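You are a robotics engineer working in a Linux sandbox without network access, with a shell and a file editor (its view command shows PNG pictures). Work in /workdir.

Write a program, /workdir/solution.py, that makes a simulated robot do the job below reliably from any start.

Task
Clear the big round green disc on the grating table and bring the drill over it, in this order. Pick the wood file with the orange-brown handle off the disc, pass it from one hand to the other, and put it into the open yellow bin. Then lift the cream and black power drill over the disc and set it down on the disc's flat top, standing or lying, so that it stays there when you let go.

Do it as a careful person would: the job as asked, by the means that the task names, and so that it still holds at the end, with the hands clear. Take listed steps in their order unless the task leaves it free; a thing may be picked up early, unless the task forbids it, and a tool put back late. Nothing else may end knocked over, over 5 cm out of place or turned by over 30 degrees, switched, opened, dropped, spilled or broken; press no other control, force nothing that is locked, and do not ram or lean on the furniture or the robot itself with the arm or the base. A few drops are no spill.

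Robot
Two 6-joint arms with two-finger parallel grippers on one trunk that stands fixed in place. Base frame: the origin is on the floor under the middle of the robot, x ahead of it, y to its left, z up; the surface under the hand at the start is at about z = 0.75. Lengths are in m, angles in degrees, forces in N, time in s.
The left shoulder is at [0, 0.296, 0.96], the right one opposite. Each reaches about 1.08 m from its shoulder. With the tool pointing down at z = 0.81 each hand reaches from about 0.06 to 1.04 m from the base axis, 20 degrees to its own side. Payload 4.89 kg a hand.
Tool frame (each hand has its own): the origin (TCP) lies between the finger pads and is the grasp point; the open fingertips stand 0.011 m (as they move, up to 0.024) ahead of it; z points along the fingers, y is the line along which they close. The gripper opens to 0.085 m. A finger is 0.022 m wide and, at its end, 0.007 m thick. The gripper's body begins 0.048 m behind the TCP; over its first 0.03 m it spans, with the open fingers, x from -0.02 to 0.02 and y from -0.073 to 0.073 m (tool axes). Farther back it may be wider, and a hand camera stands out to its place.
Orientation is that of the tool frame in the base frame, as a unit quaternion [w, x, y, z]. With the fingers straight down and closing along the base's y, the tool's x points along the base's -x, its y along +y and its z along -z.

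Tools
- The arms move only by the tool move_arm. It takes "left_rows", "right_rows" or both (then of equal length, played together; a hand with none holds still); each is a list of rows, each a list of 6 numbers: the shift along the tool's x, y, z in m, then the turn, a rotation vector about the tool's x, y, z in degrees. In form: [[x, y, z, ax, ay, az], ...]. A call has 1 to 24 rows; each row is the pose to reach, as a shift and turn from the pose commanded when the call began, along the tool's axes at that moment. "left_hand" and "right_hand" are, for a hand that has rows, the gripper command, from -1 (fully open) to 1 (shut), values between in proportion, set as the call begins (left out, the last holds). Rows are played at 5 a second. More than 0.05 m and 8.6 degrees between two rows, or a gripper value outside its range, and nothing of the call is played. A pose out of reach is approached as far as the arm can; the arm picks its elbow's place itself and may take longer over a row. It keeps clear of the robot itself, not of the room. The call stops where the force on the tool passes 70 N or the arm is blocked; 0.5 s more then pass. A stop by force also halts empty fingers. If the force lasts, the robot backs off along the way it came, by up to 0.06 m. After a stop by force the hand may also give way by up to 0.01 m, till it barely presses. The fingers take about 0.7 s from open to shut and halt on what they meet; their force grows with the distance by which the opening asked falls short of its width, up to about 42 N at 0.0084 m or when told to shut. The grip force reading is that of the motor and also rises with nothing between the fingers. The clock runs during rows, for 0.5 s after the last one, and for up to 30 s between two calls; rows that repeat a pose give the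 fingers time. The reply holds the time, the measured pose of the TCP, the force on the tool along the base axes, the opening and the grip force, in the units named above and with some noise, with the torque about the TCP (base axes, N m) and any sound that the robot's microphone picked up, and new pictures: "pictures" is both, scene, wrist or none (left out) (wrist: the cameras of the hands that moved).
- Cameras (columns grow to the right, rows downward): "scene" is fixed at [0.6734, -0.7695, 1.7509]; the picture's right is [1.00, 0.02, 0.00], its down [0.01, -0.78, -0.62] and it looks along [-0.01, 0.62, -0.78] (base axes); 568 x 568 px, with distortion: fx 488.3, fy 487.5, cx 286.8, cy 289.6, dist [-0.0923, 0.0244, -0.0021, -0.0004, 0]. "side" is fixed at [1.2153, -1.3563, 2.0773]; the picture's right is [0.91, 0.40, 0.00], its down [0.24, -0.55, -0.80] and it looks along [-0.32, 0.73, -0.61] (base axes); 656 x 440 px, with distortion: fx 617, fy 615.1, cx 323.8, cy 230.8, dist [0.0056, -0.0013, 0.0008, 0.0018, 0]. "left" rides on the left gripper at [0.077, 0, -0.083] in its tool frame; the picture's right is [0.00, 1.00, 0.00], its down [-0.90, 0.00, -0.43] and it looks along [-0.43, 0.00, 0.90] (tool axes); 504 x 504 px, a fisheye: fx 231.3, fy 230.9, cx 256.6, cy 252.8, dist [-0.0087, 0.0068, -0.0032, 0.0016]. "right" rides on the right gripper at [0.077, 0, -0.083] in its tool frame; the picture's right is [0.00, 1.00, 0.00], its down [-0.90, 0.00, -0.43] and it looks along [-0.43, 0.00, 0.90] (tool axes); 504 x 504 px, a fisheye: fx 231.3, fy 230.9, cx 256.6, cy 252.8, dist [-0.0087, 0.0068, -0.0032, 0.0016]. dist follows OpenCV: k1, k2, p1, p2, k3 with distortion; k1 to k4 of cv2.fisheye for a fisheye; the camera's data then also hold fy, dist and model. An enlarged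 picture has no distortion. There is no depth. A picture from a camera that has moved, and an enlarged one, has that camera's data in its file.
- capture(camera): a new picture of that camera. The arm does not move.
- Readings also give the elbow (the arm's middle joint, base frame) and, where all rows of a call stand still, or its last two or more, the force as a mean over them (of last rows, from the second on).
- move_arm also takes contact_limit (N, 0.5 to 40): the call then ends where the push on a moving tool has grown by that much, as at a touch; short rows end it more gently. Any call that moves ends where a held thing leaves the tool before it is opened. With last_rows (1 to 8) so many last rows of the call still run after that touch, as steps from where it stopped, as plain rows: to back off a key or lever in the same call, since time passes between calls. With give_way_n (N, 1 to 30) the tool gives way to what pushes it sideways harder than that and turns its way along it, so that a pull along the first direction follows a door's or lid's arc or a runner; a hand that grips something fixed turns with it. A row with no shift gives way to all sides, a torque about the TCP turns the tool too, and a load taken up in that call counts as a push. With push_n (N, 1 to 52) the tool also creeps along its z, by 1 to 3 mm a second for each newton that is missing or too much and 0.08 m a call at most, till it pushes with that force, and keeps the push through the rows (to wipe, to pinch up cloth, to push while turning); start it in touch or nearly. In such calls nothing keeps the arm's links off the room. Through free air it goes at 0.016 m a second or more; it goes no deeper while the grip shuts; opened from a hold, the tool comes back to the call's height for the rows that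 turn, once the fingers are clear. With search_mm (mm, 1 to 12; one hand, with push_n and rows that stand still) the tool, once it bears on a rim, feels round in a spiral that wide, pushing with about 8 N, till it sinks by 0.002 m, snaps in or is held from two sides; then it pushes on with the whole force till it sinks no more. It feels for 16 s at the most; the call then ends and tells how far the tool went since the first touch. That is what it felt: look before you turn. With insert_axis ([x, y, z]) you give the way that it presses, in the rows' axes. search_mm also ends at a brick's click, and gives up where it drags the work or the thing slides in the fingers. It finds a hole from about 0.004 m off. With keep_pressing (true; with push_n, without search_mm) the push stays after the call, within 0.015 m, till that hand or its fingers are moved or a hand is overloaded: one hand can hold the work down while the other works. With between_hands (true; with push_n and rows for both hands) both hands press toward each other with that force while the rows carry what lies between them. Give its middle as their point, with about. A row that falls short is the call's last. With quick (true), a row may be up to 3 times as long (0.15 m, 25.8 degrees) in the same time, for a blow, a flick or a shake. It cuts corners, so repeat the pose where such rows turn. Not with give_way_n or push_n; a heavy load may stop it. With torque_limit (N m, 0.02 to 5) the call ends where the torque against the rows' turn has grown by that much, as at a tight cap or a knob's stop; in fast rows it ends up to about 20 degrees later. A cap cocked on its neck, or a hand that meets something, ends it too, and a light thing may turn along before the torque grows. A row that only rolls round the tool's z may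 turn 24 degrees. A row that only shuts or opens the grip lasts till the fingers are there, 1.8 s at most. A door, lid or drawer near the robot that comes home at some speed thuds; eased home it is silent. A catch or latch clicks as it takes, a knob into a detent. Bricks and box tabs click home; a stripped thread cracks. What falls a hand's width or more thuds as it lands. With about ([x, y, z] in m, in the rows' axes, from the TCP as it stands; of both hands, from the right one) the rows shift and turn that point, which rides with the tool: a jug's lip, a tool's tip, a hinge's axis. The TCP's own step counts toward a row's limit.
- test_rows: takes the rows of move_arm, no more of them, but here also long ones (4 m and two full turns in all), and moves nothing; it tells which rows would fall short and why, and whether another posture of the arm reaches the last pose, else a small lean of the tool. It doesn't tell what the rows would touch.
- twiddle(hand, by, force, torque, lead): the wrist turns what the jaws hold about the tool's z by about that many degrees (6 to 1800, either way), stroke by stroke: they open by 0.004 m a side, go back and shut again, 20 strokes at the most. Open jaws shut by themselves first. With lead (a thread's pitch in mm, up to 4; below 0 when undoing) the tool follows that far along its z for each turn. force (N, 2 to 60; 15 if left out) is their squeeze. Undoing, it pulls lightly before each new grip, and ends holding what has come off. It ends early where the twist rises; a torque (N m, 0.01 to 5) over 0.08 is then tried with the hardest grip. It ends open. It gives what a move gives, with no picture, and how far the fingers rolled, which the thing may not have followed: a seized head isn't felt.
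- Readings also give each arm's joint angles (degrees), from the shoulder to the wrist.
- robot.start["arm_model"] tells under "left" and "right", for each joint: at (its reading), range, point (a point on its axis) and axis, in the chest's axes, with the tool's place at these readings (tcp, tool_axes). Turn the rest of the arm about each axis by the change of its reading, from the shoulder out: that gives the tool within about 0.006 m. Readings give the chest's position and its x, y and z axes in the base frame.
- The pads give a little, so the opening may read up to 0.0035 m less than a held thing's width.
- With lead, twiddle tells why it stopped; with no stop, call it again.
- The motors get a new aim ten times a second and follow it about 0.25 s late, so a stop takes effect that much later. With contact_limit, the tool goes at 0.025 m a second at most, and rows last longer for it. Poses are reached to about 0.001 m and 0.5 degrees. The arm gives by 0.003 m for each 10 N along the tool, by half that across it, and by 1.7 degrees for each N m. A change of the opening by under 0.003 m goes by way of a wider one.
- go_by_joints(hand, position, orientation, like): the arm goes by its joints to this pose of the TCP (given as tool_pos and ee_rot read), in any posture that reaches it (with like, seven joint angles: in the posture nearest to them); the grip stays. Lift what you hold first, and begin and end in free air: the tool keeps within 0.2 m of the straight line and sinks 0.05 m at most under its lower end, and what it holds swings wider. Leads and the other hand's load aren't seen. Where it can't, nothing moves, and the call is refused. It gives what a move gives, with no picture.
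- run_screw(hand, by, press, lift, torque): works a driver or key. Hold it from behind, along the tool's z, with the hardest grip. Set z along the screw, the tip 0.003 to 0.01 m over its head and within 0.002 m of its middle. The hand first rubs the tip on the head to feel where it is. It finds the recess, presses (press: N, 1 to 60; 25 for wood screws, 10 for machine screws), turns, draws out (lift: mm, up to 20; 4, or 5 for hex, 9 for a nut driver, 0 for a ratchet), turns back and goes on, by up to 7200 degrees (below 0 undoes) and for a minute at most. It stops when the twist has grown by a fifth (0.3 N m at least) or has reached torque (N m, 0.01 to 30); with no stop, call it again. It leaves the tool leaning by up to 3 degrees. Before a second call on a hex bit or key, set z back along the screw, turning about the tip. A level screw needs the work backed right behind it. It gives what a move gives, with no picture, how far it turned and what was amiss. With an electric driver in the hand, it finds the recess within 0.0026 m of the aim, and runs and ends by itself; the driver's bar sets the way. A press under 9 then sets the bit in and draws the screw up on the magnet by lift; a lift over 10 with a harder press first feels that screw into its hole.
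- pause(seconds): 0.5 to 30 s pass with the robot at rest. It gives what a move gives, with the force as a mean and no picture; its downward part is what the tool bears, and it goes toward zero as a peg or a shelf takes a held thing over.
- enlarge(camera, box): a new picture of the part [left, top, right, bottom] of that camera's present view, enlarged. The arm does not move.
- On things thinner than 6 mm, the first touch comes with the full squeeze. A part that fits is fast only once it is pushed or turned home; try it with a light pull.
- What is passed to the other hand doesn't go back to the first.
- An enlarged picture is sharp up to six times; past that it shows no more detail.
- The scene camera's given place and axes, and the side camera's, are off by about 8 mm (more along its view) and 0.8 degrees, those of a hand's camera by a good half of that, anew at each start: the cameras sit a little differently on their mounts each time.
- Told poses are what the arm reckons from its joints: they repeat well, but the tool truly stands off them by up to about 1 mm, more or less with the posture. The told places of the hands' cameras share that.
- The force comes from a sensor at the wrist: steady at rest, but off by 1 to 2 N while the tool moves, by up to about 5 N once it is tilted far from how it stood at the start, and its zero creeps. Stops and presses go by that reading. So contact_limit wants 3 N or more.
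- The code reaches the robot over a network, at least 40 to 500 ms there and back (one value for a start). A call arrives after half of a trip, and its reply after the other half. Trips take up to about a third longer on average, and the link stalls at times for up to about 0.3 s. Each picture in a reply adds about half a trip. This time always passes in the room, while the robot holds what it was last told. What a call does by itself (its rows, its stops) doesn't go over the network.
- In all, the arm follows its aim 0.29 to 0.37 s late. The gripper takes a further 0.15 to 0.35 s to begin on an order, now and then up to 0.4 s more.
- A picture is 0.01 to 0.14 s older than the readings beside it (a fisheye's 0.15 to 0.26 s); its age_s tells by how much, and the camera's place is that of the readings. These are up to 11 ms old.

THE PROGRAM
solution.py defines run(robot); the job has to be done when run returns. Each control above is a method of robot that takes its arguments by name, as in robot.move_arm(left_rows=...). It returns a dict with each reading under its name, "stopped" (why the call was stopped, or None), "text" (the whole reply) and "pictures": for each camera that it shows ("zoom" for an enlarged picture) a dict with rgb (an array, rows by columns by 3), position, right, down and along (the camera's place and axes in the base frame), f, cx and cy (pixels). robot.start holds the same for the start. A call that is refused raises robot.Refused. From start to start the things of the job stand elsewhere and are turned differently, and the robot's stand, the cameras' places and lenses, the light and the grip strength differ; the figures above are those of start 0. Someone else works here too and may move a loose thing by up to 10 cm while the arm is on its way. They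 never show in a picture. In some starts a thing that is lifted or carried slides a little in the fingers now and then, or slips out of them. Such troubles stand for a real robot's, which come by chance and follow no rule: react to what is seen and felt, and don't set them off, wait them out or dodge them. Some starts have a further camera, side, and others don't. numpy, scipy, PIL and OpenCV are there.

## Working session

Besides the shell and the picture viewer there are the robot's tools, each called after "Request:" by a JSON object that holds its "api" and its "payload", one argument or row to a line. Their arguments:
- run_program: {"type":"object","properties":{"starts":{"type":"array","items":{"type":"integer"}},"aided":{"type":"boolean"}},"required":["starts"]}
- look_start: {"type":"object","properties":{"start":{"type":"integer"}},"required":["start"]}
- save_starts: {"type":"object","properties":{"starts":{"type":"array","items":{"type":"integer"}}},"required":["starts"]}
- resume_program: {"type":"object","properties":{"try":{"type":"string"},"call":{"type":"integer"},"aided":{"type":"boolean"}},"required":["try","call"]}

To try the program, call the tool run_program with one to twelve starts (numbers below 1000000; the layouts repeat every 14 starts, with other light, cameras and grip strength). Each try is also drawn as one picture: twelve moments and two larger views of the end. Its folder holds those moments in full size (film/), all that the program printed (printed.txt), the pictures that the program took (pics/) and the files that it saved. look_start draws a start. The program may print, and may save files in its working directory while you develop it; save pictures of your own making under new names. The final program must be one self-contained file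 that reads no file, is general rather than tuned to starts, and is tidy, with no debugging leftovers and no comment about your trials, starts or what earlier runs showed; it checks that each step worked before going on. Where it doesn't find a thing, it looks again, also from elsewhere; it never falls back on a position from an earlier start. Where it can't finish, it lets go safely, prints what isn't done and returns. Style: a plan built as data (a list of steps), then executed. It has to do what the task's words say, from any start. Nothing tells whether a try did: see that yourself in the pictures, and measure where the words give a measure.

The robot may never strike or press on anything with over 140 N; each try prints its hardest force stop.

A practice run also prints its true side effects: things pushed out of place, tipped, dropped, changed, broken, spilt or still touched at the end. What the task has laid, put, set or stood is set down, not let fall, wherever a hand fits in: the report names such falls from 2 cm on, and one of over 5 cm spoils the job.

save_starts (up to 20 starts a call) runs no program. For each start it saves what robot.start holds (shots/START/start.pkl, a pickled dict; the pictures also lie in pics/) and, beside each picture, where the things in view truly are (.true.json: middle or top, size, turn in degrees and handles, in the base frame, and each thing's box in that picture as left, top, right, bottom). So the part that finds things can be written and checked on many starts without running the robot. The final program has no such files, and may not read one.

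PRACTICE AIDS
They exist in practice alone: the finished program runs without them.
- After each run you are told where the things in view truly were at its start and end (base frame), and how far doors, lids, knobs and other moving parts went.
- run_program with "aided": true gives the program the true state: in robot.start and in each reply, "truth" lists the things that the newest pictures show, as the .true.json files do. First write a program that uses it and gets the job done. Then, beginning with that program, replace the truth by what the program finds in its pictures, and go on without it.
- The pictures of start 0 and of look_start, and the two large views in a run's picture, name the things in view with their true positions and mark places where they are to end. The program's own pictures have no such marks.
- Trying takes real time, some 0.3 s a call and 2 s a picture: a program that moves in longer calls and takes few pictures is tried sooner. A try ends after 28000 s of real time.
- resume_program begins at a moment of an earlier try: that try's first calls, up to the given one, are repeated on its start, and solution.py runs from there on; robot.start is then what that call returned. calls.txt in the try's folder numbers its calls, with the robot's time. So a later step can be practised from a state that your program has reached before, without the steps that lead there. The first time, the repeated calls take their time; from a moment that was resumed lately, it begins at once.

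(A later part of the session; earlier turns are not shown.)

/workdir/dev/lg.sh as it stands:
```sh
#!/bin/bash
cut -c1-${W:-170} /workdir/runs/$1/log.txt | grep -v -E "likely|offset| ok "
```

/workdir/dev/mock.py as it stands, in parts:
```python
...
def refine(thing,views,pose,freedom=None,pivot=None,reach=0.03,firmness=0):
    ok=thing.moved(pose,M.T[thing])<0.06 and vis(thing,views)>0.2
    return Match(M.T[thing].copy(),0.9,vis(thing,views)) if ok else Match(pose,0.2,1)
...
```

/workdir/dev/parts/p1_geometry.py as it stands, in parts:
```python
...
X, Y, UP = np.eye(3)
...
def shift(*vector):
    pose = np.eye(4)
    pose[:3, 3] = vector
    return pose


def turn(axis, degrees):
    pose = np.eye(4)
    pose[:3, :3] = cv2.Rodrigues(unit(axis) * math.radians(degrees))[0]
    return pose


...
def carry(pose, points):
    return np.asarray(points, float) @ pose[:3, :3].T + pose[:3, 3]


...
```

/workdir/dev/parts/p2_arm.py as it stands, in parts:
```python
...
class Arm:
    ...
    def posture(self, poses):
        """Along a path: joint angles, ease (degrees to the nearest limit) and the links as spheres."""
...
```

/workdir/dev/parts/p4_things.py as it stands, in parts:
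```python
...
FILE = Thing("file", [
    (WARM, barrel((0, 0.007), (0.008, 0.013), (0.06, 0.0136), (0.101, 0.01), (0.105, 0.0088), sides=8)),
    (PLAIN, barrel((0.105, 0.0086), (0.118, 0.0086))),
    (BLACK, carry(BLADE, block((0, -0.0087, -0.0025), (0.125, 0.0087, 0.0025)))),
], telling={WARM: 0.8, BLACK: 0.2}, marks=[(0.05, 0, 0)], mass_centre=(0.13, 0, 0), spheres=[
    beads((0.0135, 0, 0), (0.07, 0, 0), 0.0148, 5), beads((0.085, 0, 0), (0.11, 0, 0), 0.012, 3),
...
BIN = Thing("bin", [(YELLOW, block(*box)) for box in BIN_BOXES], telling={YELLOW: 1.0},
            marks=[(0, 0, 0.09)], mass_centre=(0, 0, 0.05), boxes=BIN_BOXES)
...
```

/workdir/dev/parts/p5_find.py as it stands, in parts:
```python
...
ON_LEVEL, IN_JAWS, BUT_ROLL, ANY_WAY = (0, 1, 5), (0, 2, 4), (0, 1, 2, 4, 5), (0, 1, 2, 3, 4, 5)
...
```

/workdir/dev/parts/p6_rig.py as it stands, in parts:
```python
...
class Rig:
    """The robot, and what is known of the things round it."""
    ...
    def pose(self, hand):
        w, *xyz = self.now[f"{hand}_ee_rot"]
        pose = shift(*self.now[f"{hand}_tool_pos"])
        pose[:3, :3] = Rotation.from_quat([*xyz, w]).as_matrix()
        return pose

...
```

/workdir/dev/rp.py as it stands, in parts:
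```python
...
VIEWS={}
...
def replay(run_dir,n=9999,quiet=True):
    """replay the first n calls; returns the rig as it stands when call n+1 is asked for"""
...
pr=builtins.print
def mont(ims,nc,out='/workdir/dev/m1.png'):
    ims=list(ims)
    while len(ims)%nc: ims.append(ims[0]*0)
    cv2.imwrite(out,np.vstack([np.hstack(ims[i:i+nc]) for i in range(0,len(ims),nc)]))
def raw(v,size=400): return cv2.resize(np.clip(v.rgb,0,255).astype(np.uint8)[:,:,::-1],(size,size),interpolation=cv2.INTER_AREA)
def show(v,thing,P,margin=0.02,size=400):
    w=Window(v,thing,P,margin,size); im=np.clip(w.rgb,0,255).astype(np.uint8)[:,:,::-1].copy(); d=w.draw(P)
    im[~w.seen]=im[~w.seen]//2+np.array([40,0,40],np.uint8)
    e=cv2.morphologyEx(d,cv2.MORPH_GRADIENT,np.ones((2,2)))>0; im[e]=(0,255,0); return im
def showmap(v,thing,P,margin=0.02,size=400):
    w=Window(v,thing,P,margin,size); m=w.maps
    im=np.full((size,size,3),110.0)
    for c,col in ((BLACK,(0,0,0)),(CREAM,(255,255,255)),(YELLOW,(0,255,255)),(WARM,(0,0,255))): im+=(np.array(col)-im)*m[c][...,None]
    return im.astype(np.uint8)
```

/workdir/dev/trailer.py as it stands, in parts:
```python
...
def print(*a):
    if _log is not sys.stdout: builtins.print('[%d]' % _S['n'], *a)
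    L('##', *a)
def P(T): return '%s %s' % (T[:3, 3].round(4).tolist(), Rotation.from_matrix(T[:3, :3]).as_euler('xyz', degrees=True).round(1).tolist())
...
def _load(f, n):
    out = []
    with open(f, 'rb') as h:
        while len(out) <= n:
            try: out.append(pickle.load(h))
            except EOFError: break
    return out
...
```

```bash
cd /workdir; dev/lg.sh 012_start36; grep -v -E "offset| ok " runs/012_start31/log.txt | cut -c1-200 | sed -n 12,50p; sed -n 30,62p runs/012_start36/calls.txt | cut -c1-150
```

```text
[0 0] STEP find the disc
[4 4] STEP check the hands' cameras
[10 18] STEP find the bin, the file and the drill
[25 61] STEP pick up the file
[27 65]  recheck file agr 0.96 shown 1.00 moved 2.3 [0.9503, -0.4431, 1.011] [0.0, 0.4, -157.7]
[30 72]  recheck file agr 0.96 shown 0.89 moved 0.9 [0.9503, -0.4427, 1.011] [0.0, 0.4, -157.9]
[31 72]   >> ['stopped in row 6 (right hand): the force on the tool changed by as much as was asked; the '] [([-0.4, -0.9, 1.9], 0.0552)]
[33 76]  recheck file agr 0.96 shown 0.84 moved 0.5 [0.9507, -0.4427, 1.011] [0.0, 0.4, -157.9]
[35 82] STEP pass the file
[38 108] ## Setback in 'pass the file': move_arm was refused: row 1 steps farther than a row can; nothing moved
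[38 108] STEP pass the file
[40 112] ## Setback in 'pass the file': move_arm was refused: row 1 steps farther than a row can; nothing moved
[40 112] STEP pass the file
[42 116] ## Setback in 'pass the file': move_arm was refused: row 1 steps farther than a row can; nothing moved
[42 116] STEP pass the file
[44 120] ## Setback in 'pass the file': move_arm was refused: row 1 steps farther than a row can; nothing moved
[44 120] STEP pass the file
[46 125] ## Setback in 'pass the file': move_arm was refused: row 1 steps farther than a row can; nothing moved
[46 125] STEP pass the file
[48 127]   >> ["stopped in row 13 (left hand): the arm was blocked (arm near the robot's body); the comman"] [([0.0, 1.4, -0.7], 0.0851)]
[48 131] ## Setback in 'pass the file': the left hand was stopped: stopped in row 13 (left hand): the arm was blocked (arm near the robot's body); the commanded pose is n
[50 135]   >> ['stopped in row 6 (right hand): the force on the tool changed by as much as was asked; the '] [([0.1, -0.7, -0.9], 0.0293)]
[53 144]  recheck file agr 0.95 shown 1.00 moved 2.4 [0.8811, -0.4253, 1.0097] [-0.0, -2.3, -164.4]
[55 150] ## While letting go: the left hand fell short
[55 150] ## Not done: pass the file; put the file into the bin; set the drill on the disc; take the hands away
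[29 55]  recheck file agr 0.95 shown 0.95 moved 1.2 [0.5917, -0.4033, 1.011] [0.0, 0.4, 73.9]
[30 55]   >> ['stopped in row 6 (right hand): the force on the tool changed by as much as was asked; the '] [([-0.1, -0.4, 1.6], 0.0553)]
[32 59]  recheck file agr 0.94 shown 0.91 moved 0.1 [0.5917, -0.4033, 1.011] [0.0, 0.4, 73.9]
[34 63] STEP pass the file
[38 71]  hold right file agr 0.86 [-0.0478, -0.0, 0.0074] [-180.0, -0.6, 0.0] w 0.0293
[46 87]  hold left file agr 0.86 [0.1353, 0.0076, -0.0035] [-90.3, -4.7, -175.9] w 0.0048
[46 87] STEP put the file into the bin
[51 104]   >> ['heard: thud', 'stopped in row 19 (left hand): the held thing left the tool; the commanded pose is now the'] [([-0.8, -0.4, -0.2], 0.0)]
[52 111] ## Setback in 'put the file into the bin': the file slipped out of the left hand
[52 111] STEP find the bin, the file and the drill
[56 121]  likely file fish [('0.56/1.00', [0.783, 0.178, 0.763], -155), ('0.80/0.45', [0.939, 0.057, 0.763], 77), ('0.76/0.53', [0.87, -0.054, 0.763], -173)]
[58 124]  two sides 0.67/1.00 [0.922, 0.2191, 0.6916] [1.5, -25.1, -161.5]
[59 124]  likely file fixed [('0.58/0.39', [0.764, 0.222, 0.763], -126), ('0.51/0.44', [0.826, 0.358, 0.763], 101), ('0.56/0.35', [0.908, 0.126, 0.763], -46)]
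[61 127]  likely file fish [('0.84/0.60', [0.885, -0.092, 0.763], -176), ('0.82/0.61', [0.981, 0.014, 0.763], 63), ('0.84/0.60', [0.884, -0.092, 0.763], -176)]
[63 131]  two sides 0.44/1.00 [1.0665, -0.2801, 0.8095] [28.8, -16.2, 130.2]
[65 135]  likely file fish [('0.68/1.00', [0.805, 0.144, 0.763], -137), ('0.64/1.00', [0.93, 0.245, 0.763], 35), ('0.77/0.78', [0.865, -0.098, 0.763], 129)]
[67 139]  two sides 0.40/1.00 [0.8961, 0.2364, 0.764] [0.0, 0.4, -134.1]
[69 142]  likely file fish [('0.51/0.96', [0.777, 0.23, 0.763], -179)]
[71 145]  two sides 0.34/1.00 [0.9181, 0.2261, 0.764] [0.0, 0.4, 178.8]
[72 145]  likely file fixed [('0.53/0.25', [0.881, 0.118, 0.763], -48)]
[74 148]  likely file fish [('0.62/0.43', [0.98, 0.121, 0.763], -53), ('0.51/0.44', [1.047, 0.175, 0.763], -2), ('0.51/0.06', [1.034, 0.242, 0.763], 34)]
[76 151]  likely file fish [('0.71/0.74', [0.882, -0.058, 0.763], 151), ('0.74/0.67', [0.879, -0.072, 0.763], 172), ('0.76/0.60', [0.985, 0.015, 0.763], 57)]
[78 156]  two sides 0.36/1.00 [1.0098, -0.1778, 0.6758] [0.5, -21.0, 148.5]
[81 164]  likely file fish []
[85 177]  likely file fish [('0.78/0.59', [0.997, 0.021, 0.763], 43), ('0.73/0.60', [0.984, 0.031, 0.763], 52), ('0.72/0.47', [0.934, 0.05, 0.763], 80)]
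[87 183]  two sides 0.29/1.00 [0.9025, -0.0677, 0.764] [0.0, 0.4, 39.8]
[89 186]  likely file fish []
[91 190]  likely file fish [('0.53/1.00', [0.785, 0.182, 0.763], -156), ('0.71/0.47', [0.947, 0.07, 0.763], 62), ('0.70/0.47', [0.854, -0.021, 0.763], 179)]
[93 192]  likely file fish [('0.62/0.56', [0.902, 0.141, 0.763], -179), ('0.65/0.26', [0.929, 0.077, 0.763], -107), ('0.52/0.36', [1.032, 0.091, 0.763], -34)]
[96 201]  two sides 0.13/1.00 [1.0336, 0.1426, 0.764] [0.0, 0.4, -179.1]
[98 204]  likely file fish []
[100 208]  likely file fish []
[102 211]  likely file fish [('0.63/0.41', [1.114, 0.302, 0.763], 14), ('0.57/0.42', [0.782, -0.034, 1.01], 68)]
[104 216]  likely file fish [('0.56/0.20', [0.775, 0.192, 0.763], -162), ('0.56/0.20', [0.773, 0.194, 0.763], -164), ('0.56/0.19', [0.771, 0.198, 0.763], -166)]
[106 220]  two sides 0.61/1.00 [0.8971, 0.2359, 0.764] [0.0, 0.4, -147.7]
[108 225]  likely file fish []
[108 225] ## Setback in 'find the bin, the file and the drill': the file is not to be seen
[108 225] STEP find the bin, the file and the drill
[110 228]  likely file fish [('0.82/0.71', [0.95, -0.077, 0.763], 168), ('0.87/0.57', [1.01, 0.025, 0.763], 86), ('0.80/0.71', [0.95, -0.077, 0.763], 168)]
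30 71.9 s capture
31 74.6 s move_arm
32 76.3 s move_arm
33 76.7 s capture
34 79.6 s move_arm
35 81.9 s move_arm
36 85.8 s move_arm
37 106.5 s move_arm
38 108.2 s move_arm
39 110.7 s move_arm
40 112.2 s move_arm
41 114.7 s move_arm
42 116.2 s move_arm
43 118.7 s move_arm
44 120.4 s move_arm
45 123.0 s move_arm
46 124.6 s move_arm
47 127.2 s move_arm
48 130.6 s move_arm
49 135.0 s move_arm
50 138.3 s move_arm
51 141.0 s move_arm
52 144.0 s move_arm
53 144.2 s capture
54 148.9 s move_arm
55 150.4 s move_arm
```

View /workdir/runs/012_start36/film.png

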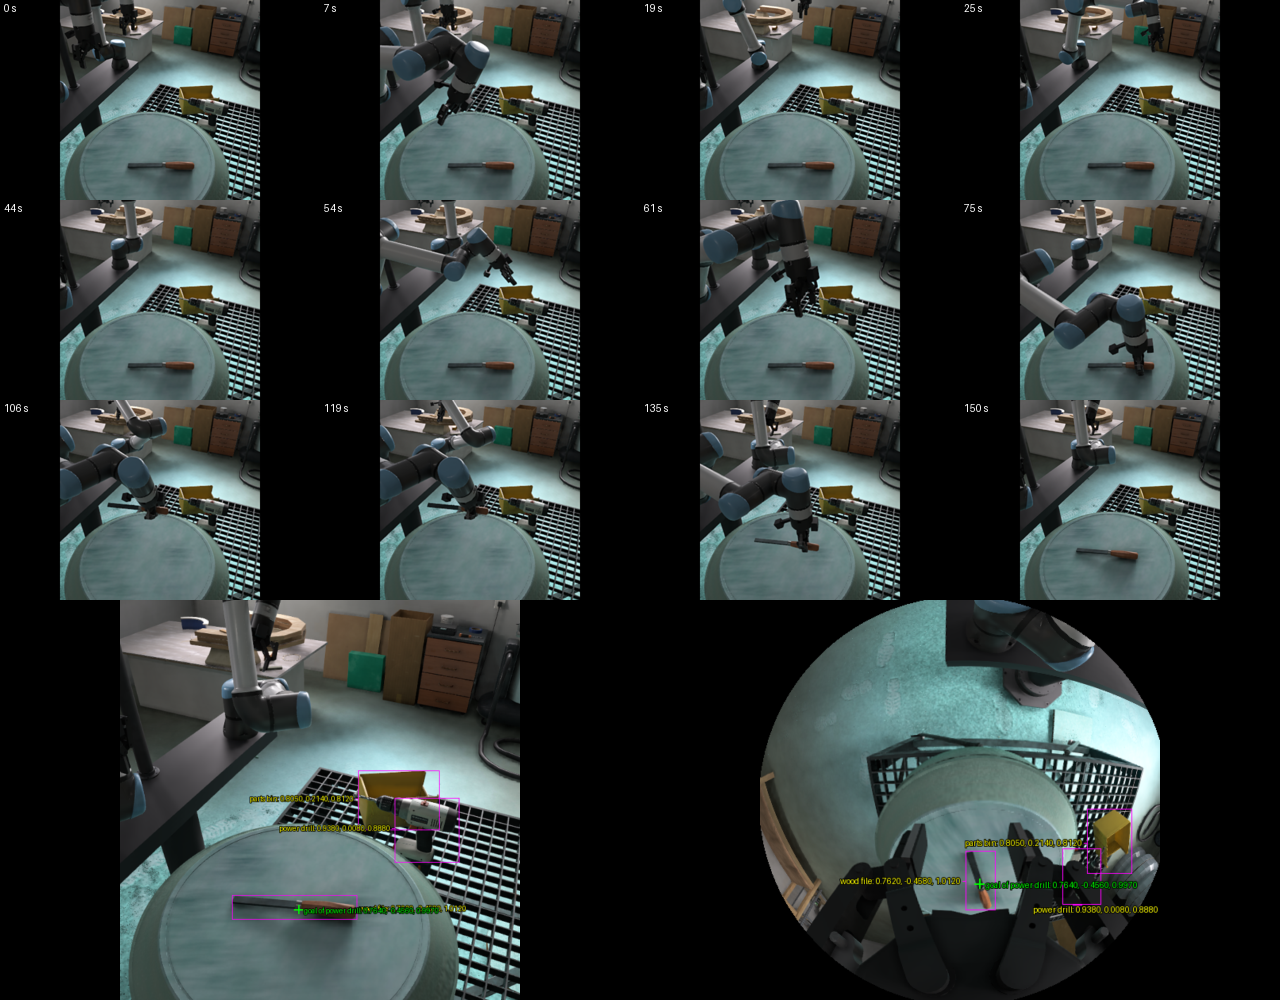

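```bash
cd /workdir/dev; cat > jt.py <<'E'
exec(open('rp.py').read())
rec=_load('/workdir/runs/%s/rec.pkl'%sys.argv[1],9999); a,b=int(sys.argv[2]),int(sys.argv[3])
class R: start=rec[0][2]
rig=Rig(R); t0=0
for i,(n,k,r) in enumerate(rec):
    rig.now={**rig.now,**r}; dt=rig.now['clock']-t0; t0=rig.now['clock']
    if n=='move_arm' and a<=i<=b:
        h='left' if 'left_rows' in k else 'right'; j,e,_=rig.arms[h].posture(rig.pose(h)[None])
        pr(i,h[0],len(k[h+'_rows']),'%.1fs'%dt,P(rig.pose(h)),np.delete(r[h+'_joint angles'],2).round(0),j[0].round(0),e.round(0), [l[:150] for l in r['text'].split('\n') if not l.startswith(('left_','right_','clock','chest'))])
E
python3 jt.py 012_start36 9 55
```

```text
9 r 12 4.2s [0.4204, -0.5, 1.2512] [-180.0, -0.3, 179.9] [-34. -17.  88.  71.  90. -34.] [-34. -17.  88.  71.  90. -34.] [65.] ["right joints allow a turn about the tool's z of: [200.0, -140.0]"]
10 l 16 4.2s [0.4205, 0.4999, 1.2497] [180.0, 0.0, 180.0] [-34. -17.  89.  71.  90. -34.] [-34. -17.  89.  71.  90. -34.] [65.] ["left joints allow a turn about the tool's z of: [140.0, -200.0]"]
12 l 14 5.3s [0.7468, 0.2638, 1.1491] [-174.0, 19.0, 167.6] [ -2.  17.  76. 110.  80. -14.] [ -2.  17.  76. 110.  80. -14.] [55.] ["left joints allow a turn about the tool's z of: [160.0, -180.0]"]
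15 l 21 14.9s [0.2691, 0.7547, 1.151] [179.7, 0.0, -118.5] [-78. -16. 103.  86.  90. -16.] [-78. -16. 103.  86.  90. -16.] [61.] ["left joints allow a turn about the tool's z of: [160.0, -190.0]"]
16 l 21 5.2s [-0.3663, 0.8783, 1.1551] [174.1, 19.4, -47.3] [-145.    6.   89.  115.   92.  -11.] [-145.    6.   89.  115.   92.  -11.] [25.] ["left joints allow a turn about the tool's z of: [160.0, -180.0]"]
19 r 9 4.7s [0.62, -0.3999, 1.3205] [-179.9, 0.0, 179.9] [-12.  14.  47.  61.  90. -12.] [-12.  14.  47.  61.  90. -12.] [45.] ["right joints allow a turn about the tool's z of: [180.0, -160.0]"]
21 r 14 6.1s [0.8106, -0.0502, 1.1365] [176.3, 39.8, -155.5] [ 14.  29.  72. 140.  80.  -8.] [ 14.  29.  72. 139.  80.  -8.] [55.] ["right joints allow a turn about the tool's z of: [180.0, -160.0]"]
24 r 14 6.7s [0.8343, -0.452, 1.2633] [-171.2, 18.0, 177.0] [-10.  32.  36.  88.  97.  -7.] [-10.  33.  36.  88.  97.  -7.] [34.] ["right joints allow a turn about the tool's z of: [180.0, -160.0]"]
26 r 8 3.7s [0.8867, -0.4694, 1.1098] [179.9, 10.2, -157.5] [-15.  44.  37.  88.  84. -37.] [-15.  44.  37.  88.  84. -37.] [35.] ["right joints allow a turn about the tool's z of: [210.0, -130.0]"]
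28 r 6 3.2s [0.8866, -0.4694, 1.11] [179.9, 10.2, -157.5] [-15.  44.  37.  88.  84. -37.] [-15.  44.  37.  88.  84. -37.] [35.] ["right joints allow a turn about the tool's z of: [210.0, -130.0]"]
29 r 7 3.5s [0.8979, -0.4642, 1.0502] [179.9, 10.2, -157.5] [-14.  45.  44.  96.  84. -36.] [-14.  45.  44.  96.  84. -36.] [42.] ["right joints allow a turn about the tool's z of: [210.0, -140.0]"]
31 r 6 3.0s [0.902, -0.4627, 1.0189] [179.9, 9.7, -157.5] [-14.  46.  46. 100.  84. -36.] [-14.  46.  46. 100.  84. -36.] [44.] ["right joints allow a turn about the tool's z of: [210.0, -140.0]", "stopped in row 6 (right hand): the force on the tool changed by as much as was asked; the commanded pose now lies on the row's line, as far along as t"]
32 r 4 1.7s [0.901, -0.463, 1.0234] [-179.9, 9.7, -157.5] [-14.  46.  46.  99.  84. -36.] [-14.  46.  46.  99.  84. -36.] [44.] ["right joints allow a turn about the tool's z of: [210.0, -140.0]"]
34 r 6 3.3s [0.9011, -0.463, 1.0235] [-179.9, 9.8, -157.5] [-14.  46.  46.  99.  84. -36.] [-14.  45.  46.  99.  84. -36.] [44.] ["right joints allow a turn about the tool's z of: [210.0, -140.0]"]
35 r 7 2.3s [0.8916, -0.4668, 1.0824] [180.0, 9.8, -157.5] [-14.  44.  40.  92.  84. -36.] [-14.  44.  40.  92.  84. -36.] [38.] ["right joints allow a turn about the tool's z of: [210.0, -130.0]"]
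36 r 12 3.9s [0.7512, -0.3555, 1.1506] [149.8, 6.0, -168.5] [-16.  27.  57.  74.  61. -32.] [-16.  27.  57.  74.  61. -32.] [36.] ["right joints allow a turn about the tool's z of: [200.0, -140.0]"]
37 l 20 20.7s [0.0085, 0.5288, 1.1771] [-175.9, -16.2, -144.4] [-148.  -55.  114.   62.  106. -112.] [-148.  -55.  114.   62.  107. -112.] [22.] ["left joints allow a turn about the tool's z of: [60.0, -280.0]"]
38 l 20 1.7s [0.0513, 0.4852, 1.1761] [-168.9, -14.8, -158.3] [-161.  -64.  114.   53.  108. -139.] [-162.  -65.  114.   53.  108. -140.] [8.] ["left hand out of reach, approached as far as the arm can: row 4 (row 4: the arm can't take that pose from this posture; short by 0.031 m and 7.0 degre", "left joints allow a turn about the tool's z of: [40.0, -320.0]"]
39 r 4 2.5s [0.7504, -0.355, 1.1495] [149.8, 6.0, -168.5] [-16.  27.  57.  74.  61. -32.] [-16.  27.  57.  75.  61. -32.] [36.] ["right joints allow a turn about the tool's z of: [200.0, -140.0]"]
40 l 19 1.5s [0.0579, 0.4798, 1.1759] [-167.6, -14.9, -160.5] [-163.  -66.  114.   52.  109. -142.] [-158.  -65.  114.   52.  109. -138.] [12.] ["left hand out of reach, approached as far as the arm can: row 2 (row 2: the arm can't take that pose from this posture; short by 0.021 m and 5.0 degre", "left joints allow a turn about the tool's z of: [40.0, -320.0]"]
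41 r 4 2.5s [0.7504, -0.355, 1.1503] [149.8, 6.0, -168.5] [-16.  27.  57.  74.  61. -32.] [-16.  27.  57.  74.  61. -32.] [36.] ["right joints allow a turn about the tool's z of: [200.0, -140.0]"]
42 l 19 1.5s [0.0643, 0.4735, 1.1761] [-166.2, -14.8, -163.0] [-161.  -66.  114.   51.  110. -142.] [-157.  -65.  113.   51.  110. -138.] [13.] ["left hand out of reach, approached as far as the arm can: row 2 (row 2: the arm can't take that pose from this posture; short by 0.02 m and 5.0 degree", "left joints allow a turn about the tool's z of: [40.0, -320.0]"]
43 r 4 2.5s [0.7505, -0.3549, 1.1499] [149.8, 6.0, -168.5] [-16.  27.  57.  74.  61. -32.] [-16.  27.  57.  74.  61. -32.] [36.] ["right joints allow a turn about the tool's z of: [200.0, -140.0]"]
44 l 19 1.7s [0.0823, 0.4526, 1.1782] [-161.1, -13.9, -169.9] [-159.  -68.  113.   47.  113. -147.] [-145.  -63.  112.   45.  113. -131.] [25.] ["left hand out of reach, approached as far as the arm can: row 3 (row 3: the arm can't take that pose from this posture; short by 0.03 m and 7.0 degree", "left joints allow a turn about the tool's z of: [50.0, -330.0]"]
45 r 4 2.6s [0.7508, -0.3557, 1.1493] [149.8, 6.0, -168.5] [-16.  27.  57.  74.  61. -32.] [-16.  27.  57.  75.  61. -32.] [36.] ["right joints allow a turn about the tool's z of: [200.0, -140.0]"]
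46 l 19 1.6s [0.1014, 0.4326, 1.179] [-157.4, -11.5, -175.8] [-149.  -66.  112.   41.  115. -141.] [-140.  -63.  111.   39.  114. -131.] [30.] ["left hand out of reach, approached as far as the arm can: row 3 (row 3: the arm can't take that pose from this posture; short by 0.028 m and 6.0 degre", "left joints allow a turn about the tool's z of: [50.0, -320.0]"]
47 r 4 2.6s [0.7503, -0.3547, 1.1499] [149.8, 6.0, -168.5] [-16.  27.  57.  75.  61. -32.] [-16.  27.  57.  75.  61. -32.] [36.] ["right joints allow a turn about the tool's z of: [200.0, -140.0]"]
48 l 18 3.4s [0.2632, 0.2218, 1.1896] [-154.2, 25.7, 132.9] [-129.  -75.   97.   -6.  114. -176.] [-22. -42. 111.  51.  59. -80.] [34.] ["left joints allow a turn about the tool's z of: [0.0, -20.0]", 'stops so far: 1', "stopped in row 13 (left hand): the arm was blocked (arm near the robot's body); the commanded pose is now the measured one"]
49 r 11 4.4s [0.8305, -0.4387, 1.0744] [-180.0, 7.1, -164.8] [-12.  34.  57.  98.  87. -28.] [-12.  34.  57.  97.  87. -27.] [55.] ["right joints allow a turn about the tool's z of: [200.0, -140.0]", 'stops so far: 1']
50 r 8 3.3s [0.8305, -0.4401, 1.0246] [180.0, 7.1, -165.3] [-12.  35.  63. 104.  87. -27.] [-13.  35.  63. 104.  87. -27.] [61.] ["right joints allow a turn about the tool's z of: [200.0, -140.0]", 'stops so far: 1', "stopped in row 6 (right hand): the force on the tool changed by as much as was asked; the commanded pose now lies on the row's line, as far along as t"]
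51 r 6 2.7s [0.8305, -0.44, 1.0246] [180.0, 7.1, -165.3] [-12.  35.  63. 104.  87. -27.] [-13.  35.  63. 104.  87. -27.] [61.] ["right joints allow a turn about the tool's z of: [200.0, -140.0]", 'stops so far: 1']
52 r 10 3.0s [0.8187, -0.4432, 1.1243] [180.0, 7.1, -165.3] [-13.  32.  52.  91.  87. -28.] [-13.  33.  52.  91.  87. -28.] [50.] ["right joints allow a turn about the tool's z of: [200.0, -140.0]", 'stops so far: 1']
54 r 17 4.9s [0.4196, -0.5001, 1.25] [180.0, -0.2, 180.0] [-34. -17.  88.  71.  90. -34.] [-34. -17.  88.  71.  90. -34.] [65.] ["right joints allow a turn about the tool's z of: [210.0, -140.0]", 'stops so far: 1']
55 l 15 1.5s [0.2663, 0.23, 1.191] [-154.6, 24.5, 134.6] [-130.  -75.   96.   -5.  113. -175.] [-23. -42. 110.  51.  60. -79.] [35.] ['left hand out of reach, approached as far as the arm can: row 2 (row 2: joint 6 at its end (1 is at the shoulder); short by 0.02 m and 3.0 degrees)', "left joints allow a turn about the tool's z of: [0.0, -20.0]", 'stops so far: 1']
```

```bash
cd /workdir/dev; grep likely ../runs/012_start36/log.txt | cut -c1-200; cat > t32.py <<'E'
exec(open('rp.py').read())
rig=replay('012_start31',70)
ks=[k for k in sorted(VIEWS) if k>=52]
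pr(ks)
rig2V=dict(VIEWS)
rig=replay('012_start36',18)
k2=[k for k in sorted(VIEWS) if k>=11]; pr(k2)
mont([raw(rig2V[k],330) for k in ks[:8]]+[raw(VIEWS[k],330) for k in k2[:4]],4)
E
python3 t32.py
```

```text
[11 18]  likely bin fixed [('0.61/1.00', [0.778, 0.24, 0.8], 174), ('0.61/1.00', [0.777, 0.24, 0.8], 174), ('0.61/1.00', [0.75, 0.225, 0.8], -158)]
[13 24]  likely bin fish [('0.95/1.00', [0.805, 0.211, 0.8], 120), ('0.90/1.00', [0.802, 0.209, 0.8], -60), ('0.72/1.00', [0.797, 0.198, 0.8], 10)]
[14 24]  likely drill fixed [('0.63/0.21', [-0.401, 0.876, 0.87], -33)]
[17 44]  likely drill fish []
[18 44]  likely drill fixed []
[20 48]  likely drill fish [('0.76/0.98', [0.908, 0.005, 0.87], -173), ('0.76/0.98', [0.908, 0.005, 0.87], -172), ('0.62/0.71', [1.16, 0.29, 0.783], 142)]
[22 54]  likely drill fish [('0.81/1.00', [0.916, 0.007, 0.87], -178), ('0.81/1.00', [0.916, 0.007, 0.87], -180), ('0.54/1.00', [1.1, 0.082, 0.783], -79)]
[23 54]  likely file fixed [('0.89/1.00', [0.822, -0.494, 1.01], -158), ('0.71/1.00', [0.965, -0.435, 1.01], 24), ('0.54/0.63', [0.847, 0.125, 0.763], -150)]
[25 61]  likely file fish [('0.94/1.00', [0.829, -0.494, 1.01], -157), ('0.76/1.00', [0.973, -0.433, 1.01], 23), ('0.53/0.19', [0.932, 0.159, 0.763], 116)]
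[56, 58, 59, 61, 63, 65, 67, 69]
[11, 13, 14, 17, 18]
```

View /workdir/dev/m1.png

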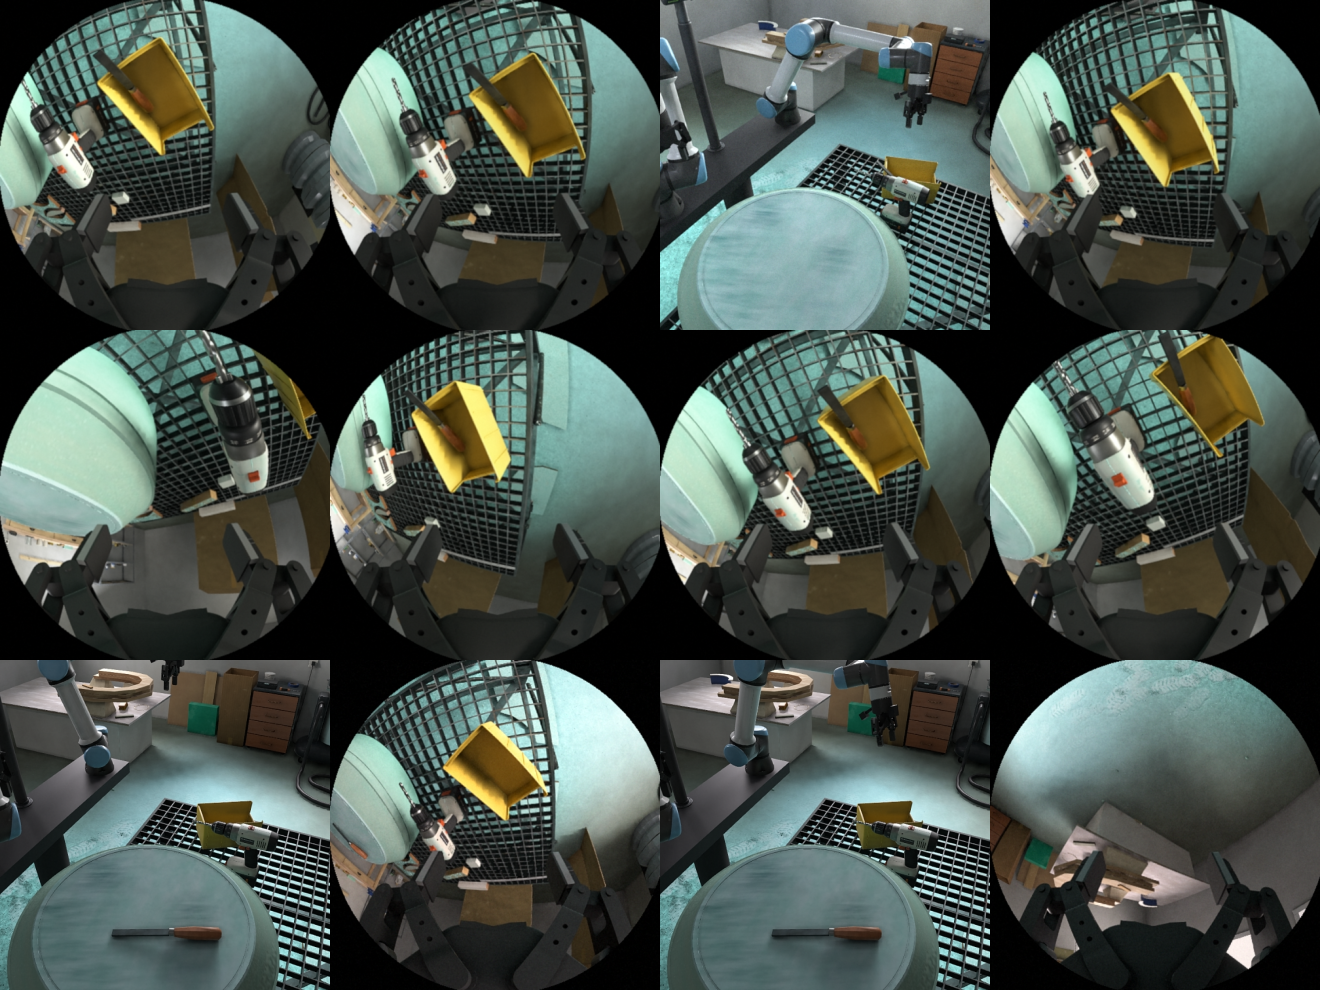

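```bash
cd /workdir/dev; cat > t33.py <<'E'
exec(open('rp.py').read())
rig=replay('012_start31',70)
V=dict(VIEWS); pickle.dump((V,rig.disc,rig.lying[BIN]),open('v31.pkl','wb')) if 0 else None
mid=np.array([0.799,0.213,0.833])
best=None
ims=[]
vs=[V[56],V[65],V[69]]
for pitch in (-25,-40,-55):
    p=shift(*mid)@turn(UP,-168)@turn(Y,pitch)@shift(-0.1225,0,0)
    m=refine(FILE,vs,p,BUT_ROLL,p@shift(0.13,0,0),0.04); pr(pitch,m.agreement,P(m.pose),carry(m.pose,(0.1225,0,0)))
    if best is None or m.agreement>best.agreement: best=m
for k in (56,65,69): ims+=[show(V[k],FILE,best.pose,0.03,330),showmap(V[k],FILE,best.pose,0.03,330)]
for r,k in (('011_start28',61),('012_start39',60),('012_start29',60)):
    rig=replay(r,k+4); k=[k for k in sorted(VIEWS) if FILE in VIEWS[k].lying and k>50][1]; v=VIEWS[k]
    ims+=[show(v,FILE,rig.lying[FILE],0.03,330),showmap(v,FILE,rig.lying[FILE],0.03,330)]
mont(ims,4)
E
python3 t33.py; cd ..; grep -h "recheck file" runs/012_*/log.txt | awk '$NF!="" && $12<0.9' | cut -c1-120
```

```text
-25 0.6424186416926274 [0.8911, 0.2269, 0.761] [0.9, -41.4, -169.5] [0.801 0.21  0.842]
-40 0.6431539000833199 [0.8909, 0.2275, 0.7612] [0.9, -41.6, -169.4] [0.801 0.211 0.843]
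-55 0.6459085073772871 [0.8923, 0.2273, 0.7596] [1.0, -41.6, -169.3] [0.802 0.21  0.841]
[24 51]  recheck file agr 0.94 shown 1.00 moved 3.0 [0.7839, -0.4896, 1.011] [0.0, 0.4, 123.3]
[27 58]  recheck file agr 0.93 shown 0.96 moved 1.0 [0.7841, -0.4898, 1.011] [0.0, 0.4, 123.5]
[30 63]  recheck file agr 0.92 shown 0.92 moved 0.7 [0.7841, -0.4899, 1.011] [0.0, 0.4, 123.4]
[60 145]  recheck file agr 0.73 shown 1.00 moved 3.8 [0.5843, 0.3164, 0.7696] [89.9, -0.0, -60.7]
[28 54]  recheck file agr 0.97 shown 1.00 moved 1.9 [0.5323, -0.4242, 1.011] [0.0, 0.4, 69.8]
[31 60]  recheck file agr 0.97 shown 0.95 moved 1.2 [0.5322, -0.4249, 1.011] [0.0, 0.4, 69.6]
[34 64]  recheck file agr 0.97 shown 0.91 moved 0.4 [0.5319, -0.4251, 1.011] [0.0, 0.4, 69.5]
[62 128]  recheck file agr 0.65 shown 1.00 moved 2.4 [0.6422, -0.0324, 0.7696] [89.9, -0.0, 120.5]
[26 49]  recheck file agr 0.95 shown 1.00 moved 3.7 [0.5913, -0.404, 1.011] [0.0, 0.4, 74.0]
[29 55]  recheck file agr 0.95 shown 0.95 moved 1.2 [0.5917, -0.4033, 1.011] [0.0, 0.4, 73.9]
[32 59]  recheck file agr 0.94 shown 0.91 moved 0.1 [0.5917, -0.4033, 1.011] [0.0, 0.4, 73.9]
[26 49]  recheck file agr 0.96 shown 1.00 moved 1.8 [0.8538, -0.3695, 1.011] [0.0, 0.4, 175.1]
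[29 55]  recheck file agr 0.95 shown 0.93 moved 0.4 [0.8534, -0.3694, 1.011] [0.0, 0.4, 175.1]
[32 60]  recheck file agr 0.93 shown 0.90 moved 0.8 [0.8532, -0.3694, 1.011] [0.0, 0.4, 175.0]
[61 131]  recheck file agr 0.69 shown 1.00 moved 5.0 [0.6075, 0.3604, 0.7696] [-89.8, -0.0, -111.9]
[51 107]  recheck file agr 0.95 shown 1.00 moved 1.4 [0.7962, -0.45, 1.011] [0.0, 0.4, 140.8]
[54 113]  recheck file agr 0.95 shown 0.94 moved 0.3 [0.7964, -0.4502, 1.011] [0.0, 0.4, 140.8]
[57 117]  recheck file agr 0.95 shown 0.90 moved 0.2 [0.7966, -0.4502, 1.011] [0.0, 0.4, 140.8]
[90 198]  recheck file agr 0.71 shown 1.00 moved 7.4 [0.6605, 0.048, 0.7696] [-90.1, 0.0, 47.6]
[21 44]  recheck file agr 0.96 shown 1.00 moved 2.6 [0.8286, -0.4571, 1.011] [0.0, 0.4, -97.2]
[24 51]  recheck file agr 0.84 shown 0.84 moved 55.8 [0.8747, -0.4263, 1.011] [0.0, 0.4, -100.3]
[31 68]  recheck file agr 0.92 shown 0.99 moved 2.5 [0.8739, -0.4266, 1.011] [0.0, 0.4, -100.3]
[34 75]  recheck file agr 0.90 shown 0.88 moved 0.7 [0.8737, -0.4259, 1.011] [0.0, 0.4, -100.3]
[37 80]  recheck file agr 0.85 shown 0.84 moved 0.7 [0.8743, -0.4259, 1.011] [0.0, 0.4, -100.5]
[47 107]  recheck file agr 0.92 shown 0.99 moved 2.8 [0.8731, -0.4307, 1.011] [0.0, 0.4, -99.8]
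[50 114]  recheck file agr 0.89 shown 0.88 moved 1.1 [0.8731, -0.4298, 1.011] [0.0, 0.4, -99.9]
[53 119]  recheck file agr 0.85 shown 0.84 moved 0.6 [0.8729, -0.4296, 1.011] [0.0, 0.4, -99.7]
[81 197]  recheck file agr 0.72 shown 1.00 moved 2.5 [0.8395, 0.3111, 0.7696] [-89.8, -0.0, -137.4]
[26 52]  recheck file agr 0.96 shown 1.00 moved 2.9 [0.8353, -0.4567, 1.011] [0.0, 0.4, 83.0]
[29 58]  recheck file agr 0.00 shown 0.00 moved 461.1 [1.0793, -0.6367, 1.011] [0.0, 0.4, -173.4]
[36 75]  recheck file agr 0.87 shown 1.00 moved 4.2 [0.7675, -0.4863, 1.011] [0.0, 0.4, 74.8]
[39 82]  recheck file agr 0.90 shown 0.96 moved 3.1 [0.7664, -0.4866, 1.011] [0.0, 0.4, 73.8]
[42 87]  recheck file agr 0.87 shown 0.92 moved 0.9 [0.7664, -0.4861, 1.011] [0.0, 0.4, 73.6]
[71 159]  recheck file agr 0.67 shown 1.00 moved 1.5 [0.6242, 0.4954, 0.772] [-180.0, 2.3, -59.2]
[27 65]  recheck file agr 0.96 shown 1.00 moved 2.3 [0.9503, -0.4431, 1.011] [0.0, 0.4, -157.7]
[30 72]  recheck file agr 0.96 shown 0.89 moved 0.9 [0.9503, -0.4427, 1.011] [0.0, 0.4, -157.9]
[33 76]  recheck file agr 0.96 shown 0.84 moved 0.5 [0.9507, -0.4427, 1.011] [0.0, 0.4, -157.9]
[53 144]  recheck file agr 0.95 shown 1.00 moved 2.4 [0.8811, -0.4253, 1.0097] [-0.0, -2.3, -164.4]
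[26 52]  recheck file agr 0.95 shown 1.00 moved 2.2 [0.678, -0.4752, 1.011] [0.0, 0.4, -2.6]
[29 58]  recheck file agr 0.96 shown 0.96 moved 0.7 [0.678, -0.4748, 1.011] [0.0, 0.4, -2.5]
[32 63]  recheck file agr 0.93 shown 0.93 moved 1.0 [0.6772, -0.4747, 1.011] [0.0, 0.4, -2.4]
[60 130]  recheck file agr 0.65 shown 1.00 moved 2.9 [0.4718, 0.2768, 0.7696] [89.8, -0.0, 31.6]
[26 57]  recheck file agr 0.96 shown 1.00 moved 1.1 [0.7247, -0.4877, 1.011] [0.0, 0.4, -155.2]
[29 64]  recheck file agr 0.96 shown 0.95 moved 1.3 [0.725, -0.4865, 1.011] [0.0, 0.4, -155.1]
[32 70]  recheck file agr 0.95 shown 0.91 moved 1.0 [0.726, -0.4866, 1.011] [0.0, 0.4, -155.3]
[61 148]  recheck file agr 0.70 shown 1.00 moved 5.3 [0.479, 0.3023, 0.7696] [-89.8, -0.0, -69.8]
[26 46]  recheck file agr 0.96 shown 1.00 moved 1.8 [0.8315, -0.1917, 1.011] [0.0, 0.4, -136.3]
[29 52]  recheck file agr 0.95 shown 0.94 moved 0.5 [0.8311, -0.1914, 1.011] [0.0, 0.4, -136.2]
[32 56]  recheck file agr 0.96 shown 0.91 moved 0.7 [0.8314, -0.1909, 1.011] [0.0, 0.4, -136.3]
[61 123]  recheck file agr 0.72 shown 1.00 moved 4.7 [0.7358, 0.4406, 0.7696] [-89.8, -0.0, -133.2]
[26 46]  recheck file agr 0.96 shown 1.00 moved 1.1 [0.8815, -0.2962, 1.011] [0.0, 0.4, 176.1]
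[29 52]  recheck file agr 0.00 shown 0.00 moved 414.1 [1.035, -0.1118, 1.011] [0.0, 0.4, -89.7]
[36 65]  recheck file agr 0.81 shown 1.00 moved 2.7 [0.9074, -0.3705, 1.011] [0.0, 0.4, 165.8]
[39 71]  recheck file agr 0.81 shown 0.96 moved 1.8 [0.9071, -0.3705, 1.011] [0.0, 0.4, 165.4]
[42 75]  recheck file agr 0.81 shown 0.92 moved 0.9 [0.9076, -0.3709, 1.011] [0.0, 0.4, 165.1]
[73 155]  recheck file agr 0.73 shown 1.00 moved 6.1 [0.8652, 0.2799, 0.7687] [0.0, -2.3, 123.5]
```

View /workdir/dev/m1.png

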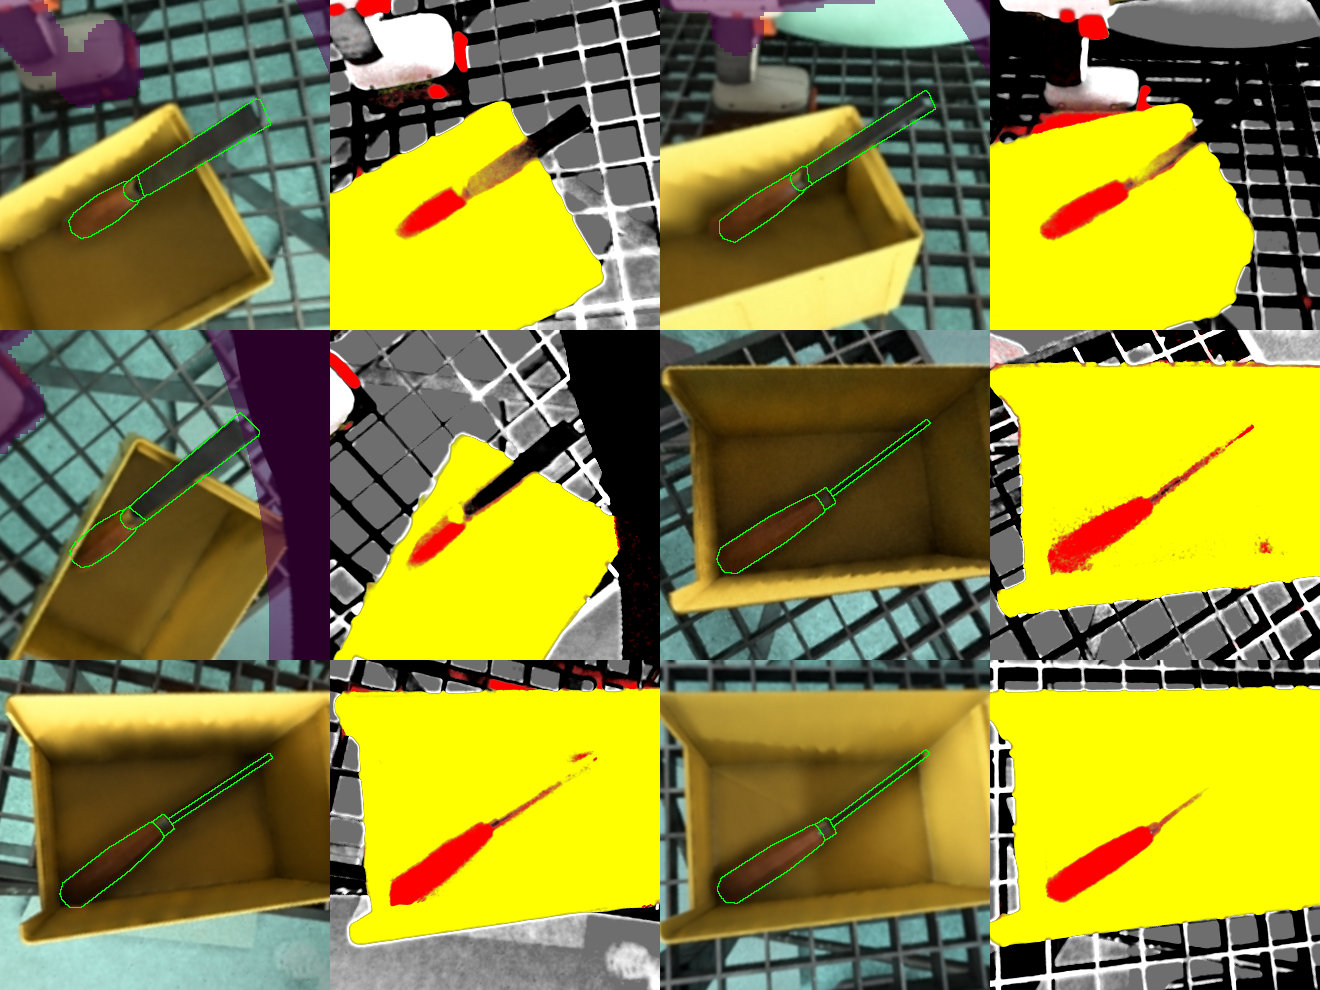

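```bash
cd /workdir; python3 - <<'E'
import json,glob
d=json.load(open(glob.glob('shots/3/pics/*scene*.true.json')[0]))
print({k:v for k,v in d.items() if k!='things'})
for t in d['things']: print({k:v for k,v in t.items() if k not in('box',)})
E
grep -h -A3 -i "slip\|left the tool" runs/00[67]*/printed.txt | head -20 | cut -c1-200
```

```text
{'time_s': 0.0}
{'name': 'wood file', 'centre': [0.625, -0.285, 1.012], 'size': [0.245, 0.03, 0.03], 'yaw': 75.0, 'tilt': 4, 'foot_top_z': [0.995, 1.029]}
{'name': 'parts bin', 'centre': [0.845, 0.272, 0.812], 'size': [0.15, 0.235, 0.125], 'yaw': 111.0, 'tilt': 0, 'foot_top_z': [0.75, 0.875], 'handles': [[0.952, 0.313, 0.815]]}
{'name': 'power drill', 'centre': [0.888, 0.058, 0.888], 'size': [0.152, 0.07, 0.183], 'yaw': 180.0, 'tilt': 180, 'foot_top_z': [0.797, 0.98], 'handles': [[0.892, 0.058, 0.86]]}
{'name': 'green disc top', 'top': [0.714, -0.406, 0.997], 'size': [0.32, 0.32], 'yaw': 0.0}
```

```bash
cd /workdir; grep -l "goal" shots/*/pics/*.json start0/pics/*.json runs/00*/pics/*.json 2>/dev/null | head -3; ls runs/007_start3 runs/006_start0; grep -h -i -B1 -A6 "left the tool" runs/007_*/printed.txt runs/007_*/*.txt 2>/dev/null | cut -c1-220 | head -40
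```

```text
runs/006_start0:
bin_done.pkl
bin_done.png
bin_done_z.pkl
bin_done_z.png
bin_flat.pkl
bin_flat.png
bin_high.pkl
bin_high.png
bin_high_z.pkl
bin_high_z.png
bin_hover.pkl
bin_hover.png
bin_in.pkl
bin_in.png
calls.txt
drill_at.pkl
drill_at.png
drill_down.pkl
drill_down.png
drill_end.pkl
drill_end.png
drill_far.pkl
drill_far.png
drill_far_z.pkl
drill_far_z.png
drill_high.pkl
drill_high.png
drill_lift.pkl
drill_lift.png
drill_over.pkl
drill_over.png
drill_pre.pkl
drill_pre.png
drill_pre_z.pkl
drill_pre_z.png
file_lift.pkl
file_lift.png
file_near.pkl
file_near.png
file_pre.pkl
file_pre.png
file_pre_z.pkl
file_pre_z.png
film
film.png
fingers_l.pkl
fingers_l.png
fingers_r.pkl
fingers_r.png
held_l.pkl
held_l.png
held_l_z.pkl
held_l_z.png
pass_at.pkl
pass_at.png
pass_l.pkl
pass_l.png
pass_l_z.pkl
pass_l_z.png
pass_r.pkl
pass_r.png
pics
printed.txt
solution.py
survey_l.pkl
survey_l.png
survey_r.pkl
survey_r.png

runs/007_start3:
calls.txt
file_lift.pkl
file_lift.png
file_near.pkl
file_near.png
file_pre.pkl
file_pre.png
file_pre_z.pkl
file_pre_z.png
film
film.png
fingers_r.pkl
fingers_r.png
log.txt
pics
printed.txt
solution.py
stop_hand.pkl
stop_hand.png
stop_scene.pkl
stop_scene.png
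survey_l.pkl
survey_l.png
survey_r.pkl
survey_r.png
  slide carried [ 0.0001 -0.001   0.0021] 0.0049
   >> 45.7 ['heard: thud', 'stopped in row 7 (left hand): the held thing left the tool; the commanded pose is now the measured one']
STOPPED hover 45.7 left [0.6482, 0.2068, 0.9919] F [-0.7, -0.5, -0.1] T [0.06, -0.1, 0.04] w 0.0 28.4
[('wood file', [0.655, 0.223, 0.769], 73.0, 58), ('power drill', [0.888, 0.058, 0.888], 180.0, 180)]
ENDED hover
--
hand (60, -1, 30, array([53.565]), array([45.3736, 42.8577]), np.float64(0.1470527168747645))
   >> 22.8 ['stopped in row 1 (right hand): the held thing left the tool; the commanded pose is now the measured one']
STOPPED present 22.8 right [0.6065, -0.3552, 1.1026] F [0.4, 0.5, 0.0] T [-0.05, 0.05, 0.0] w 0.0 27.3
[('wood file', [0.613, -0.294, 1.012], 80.0, 67), ('power drill', [0.888, 0.058, 0.888], 180.0, 180)]
ENDED present
```

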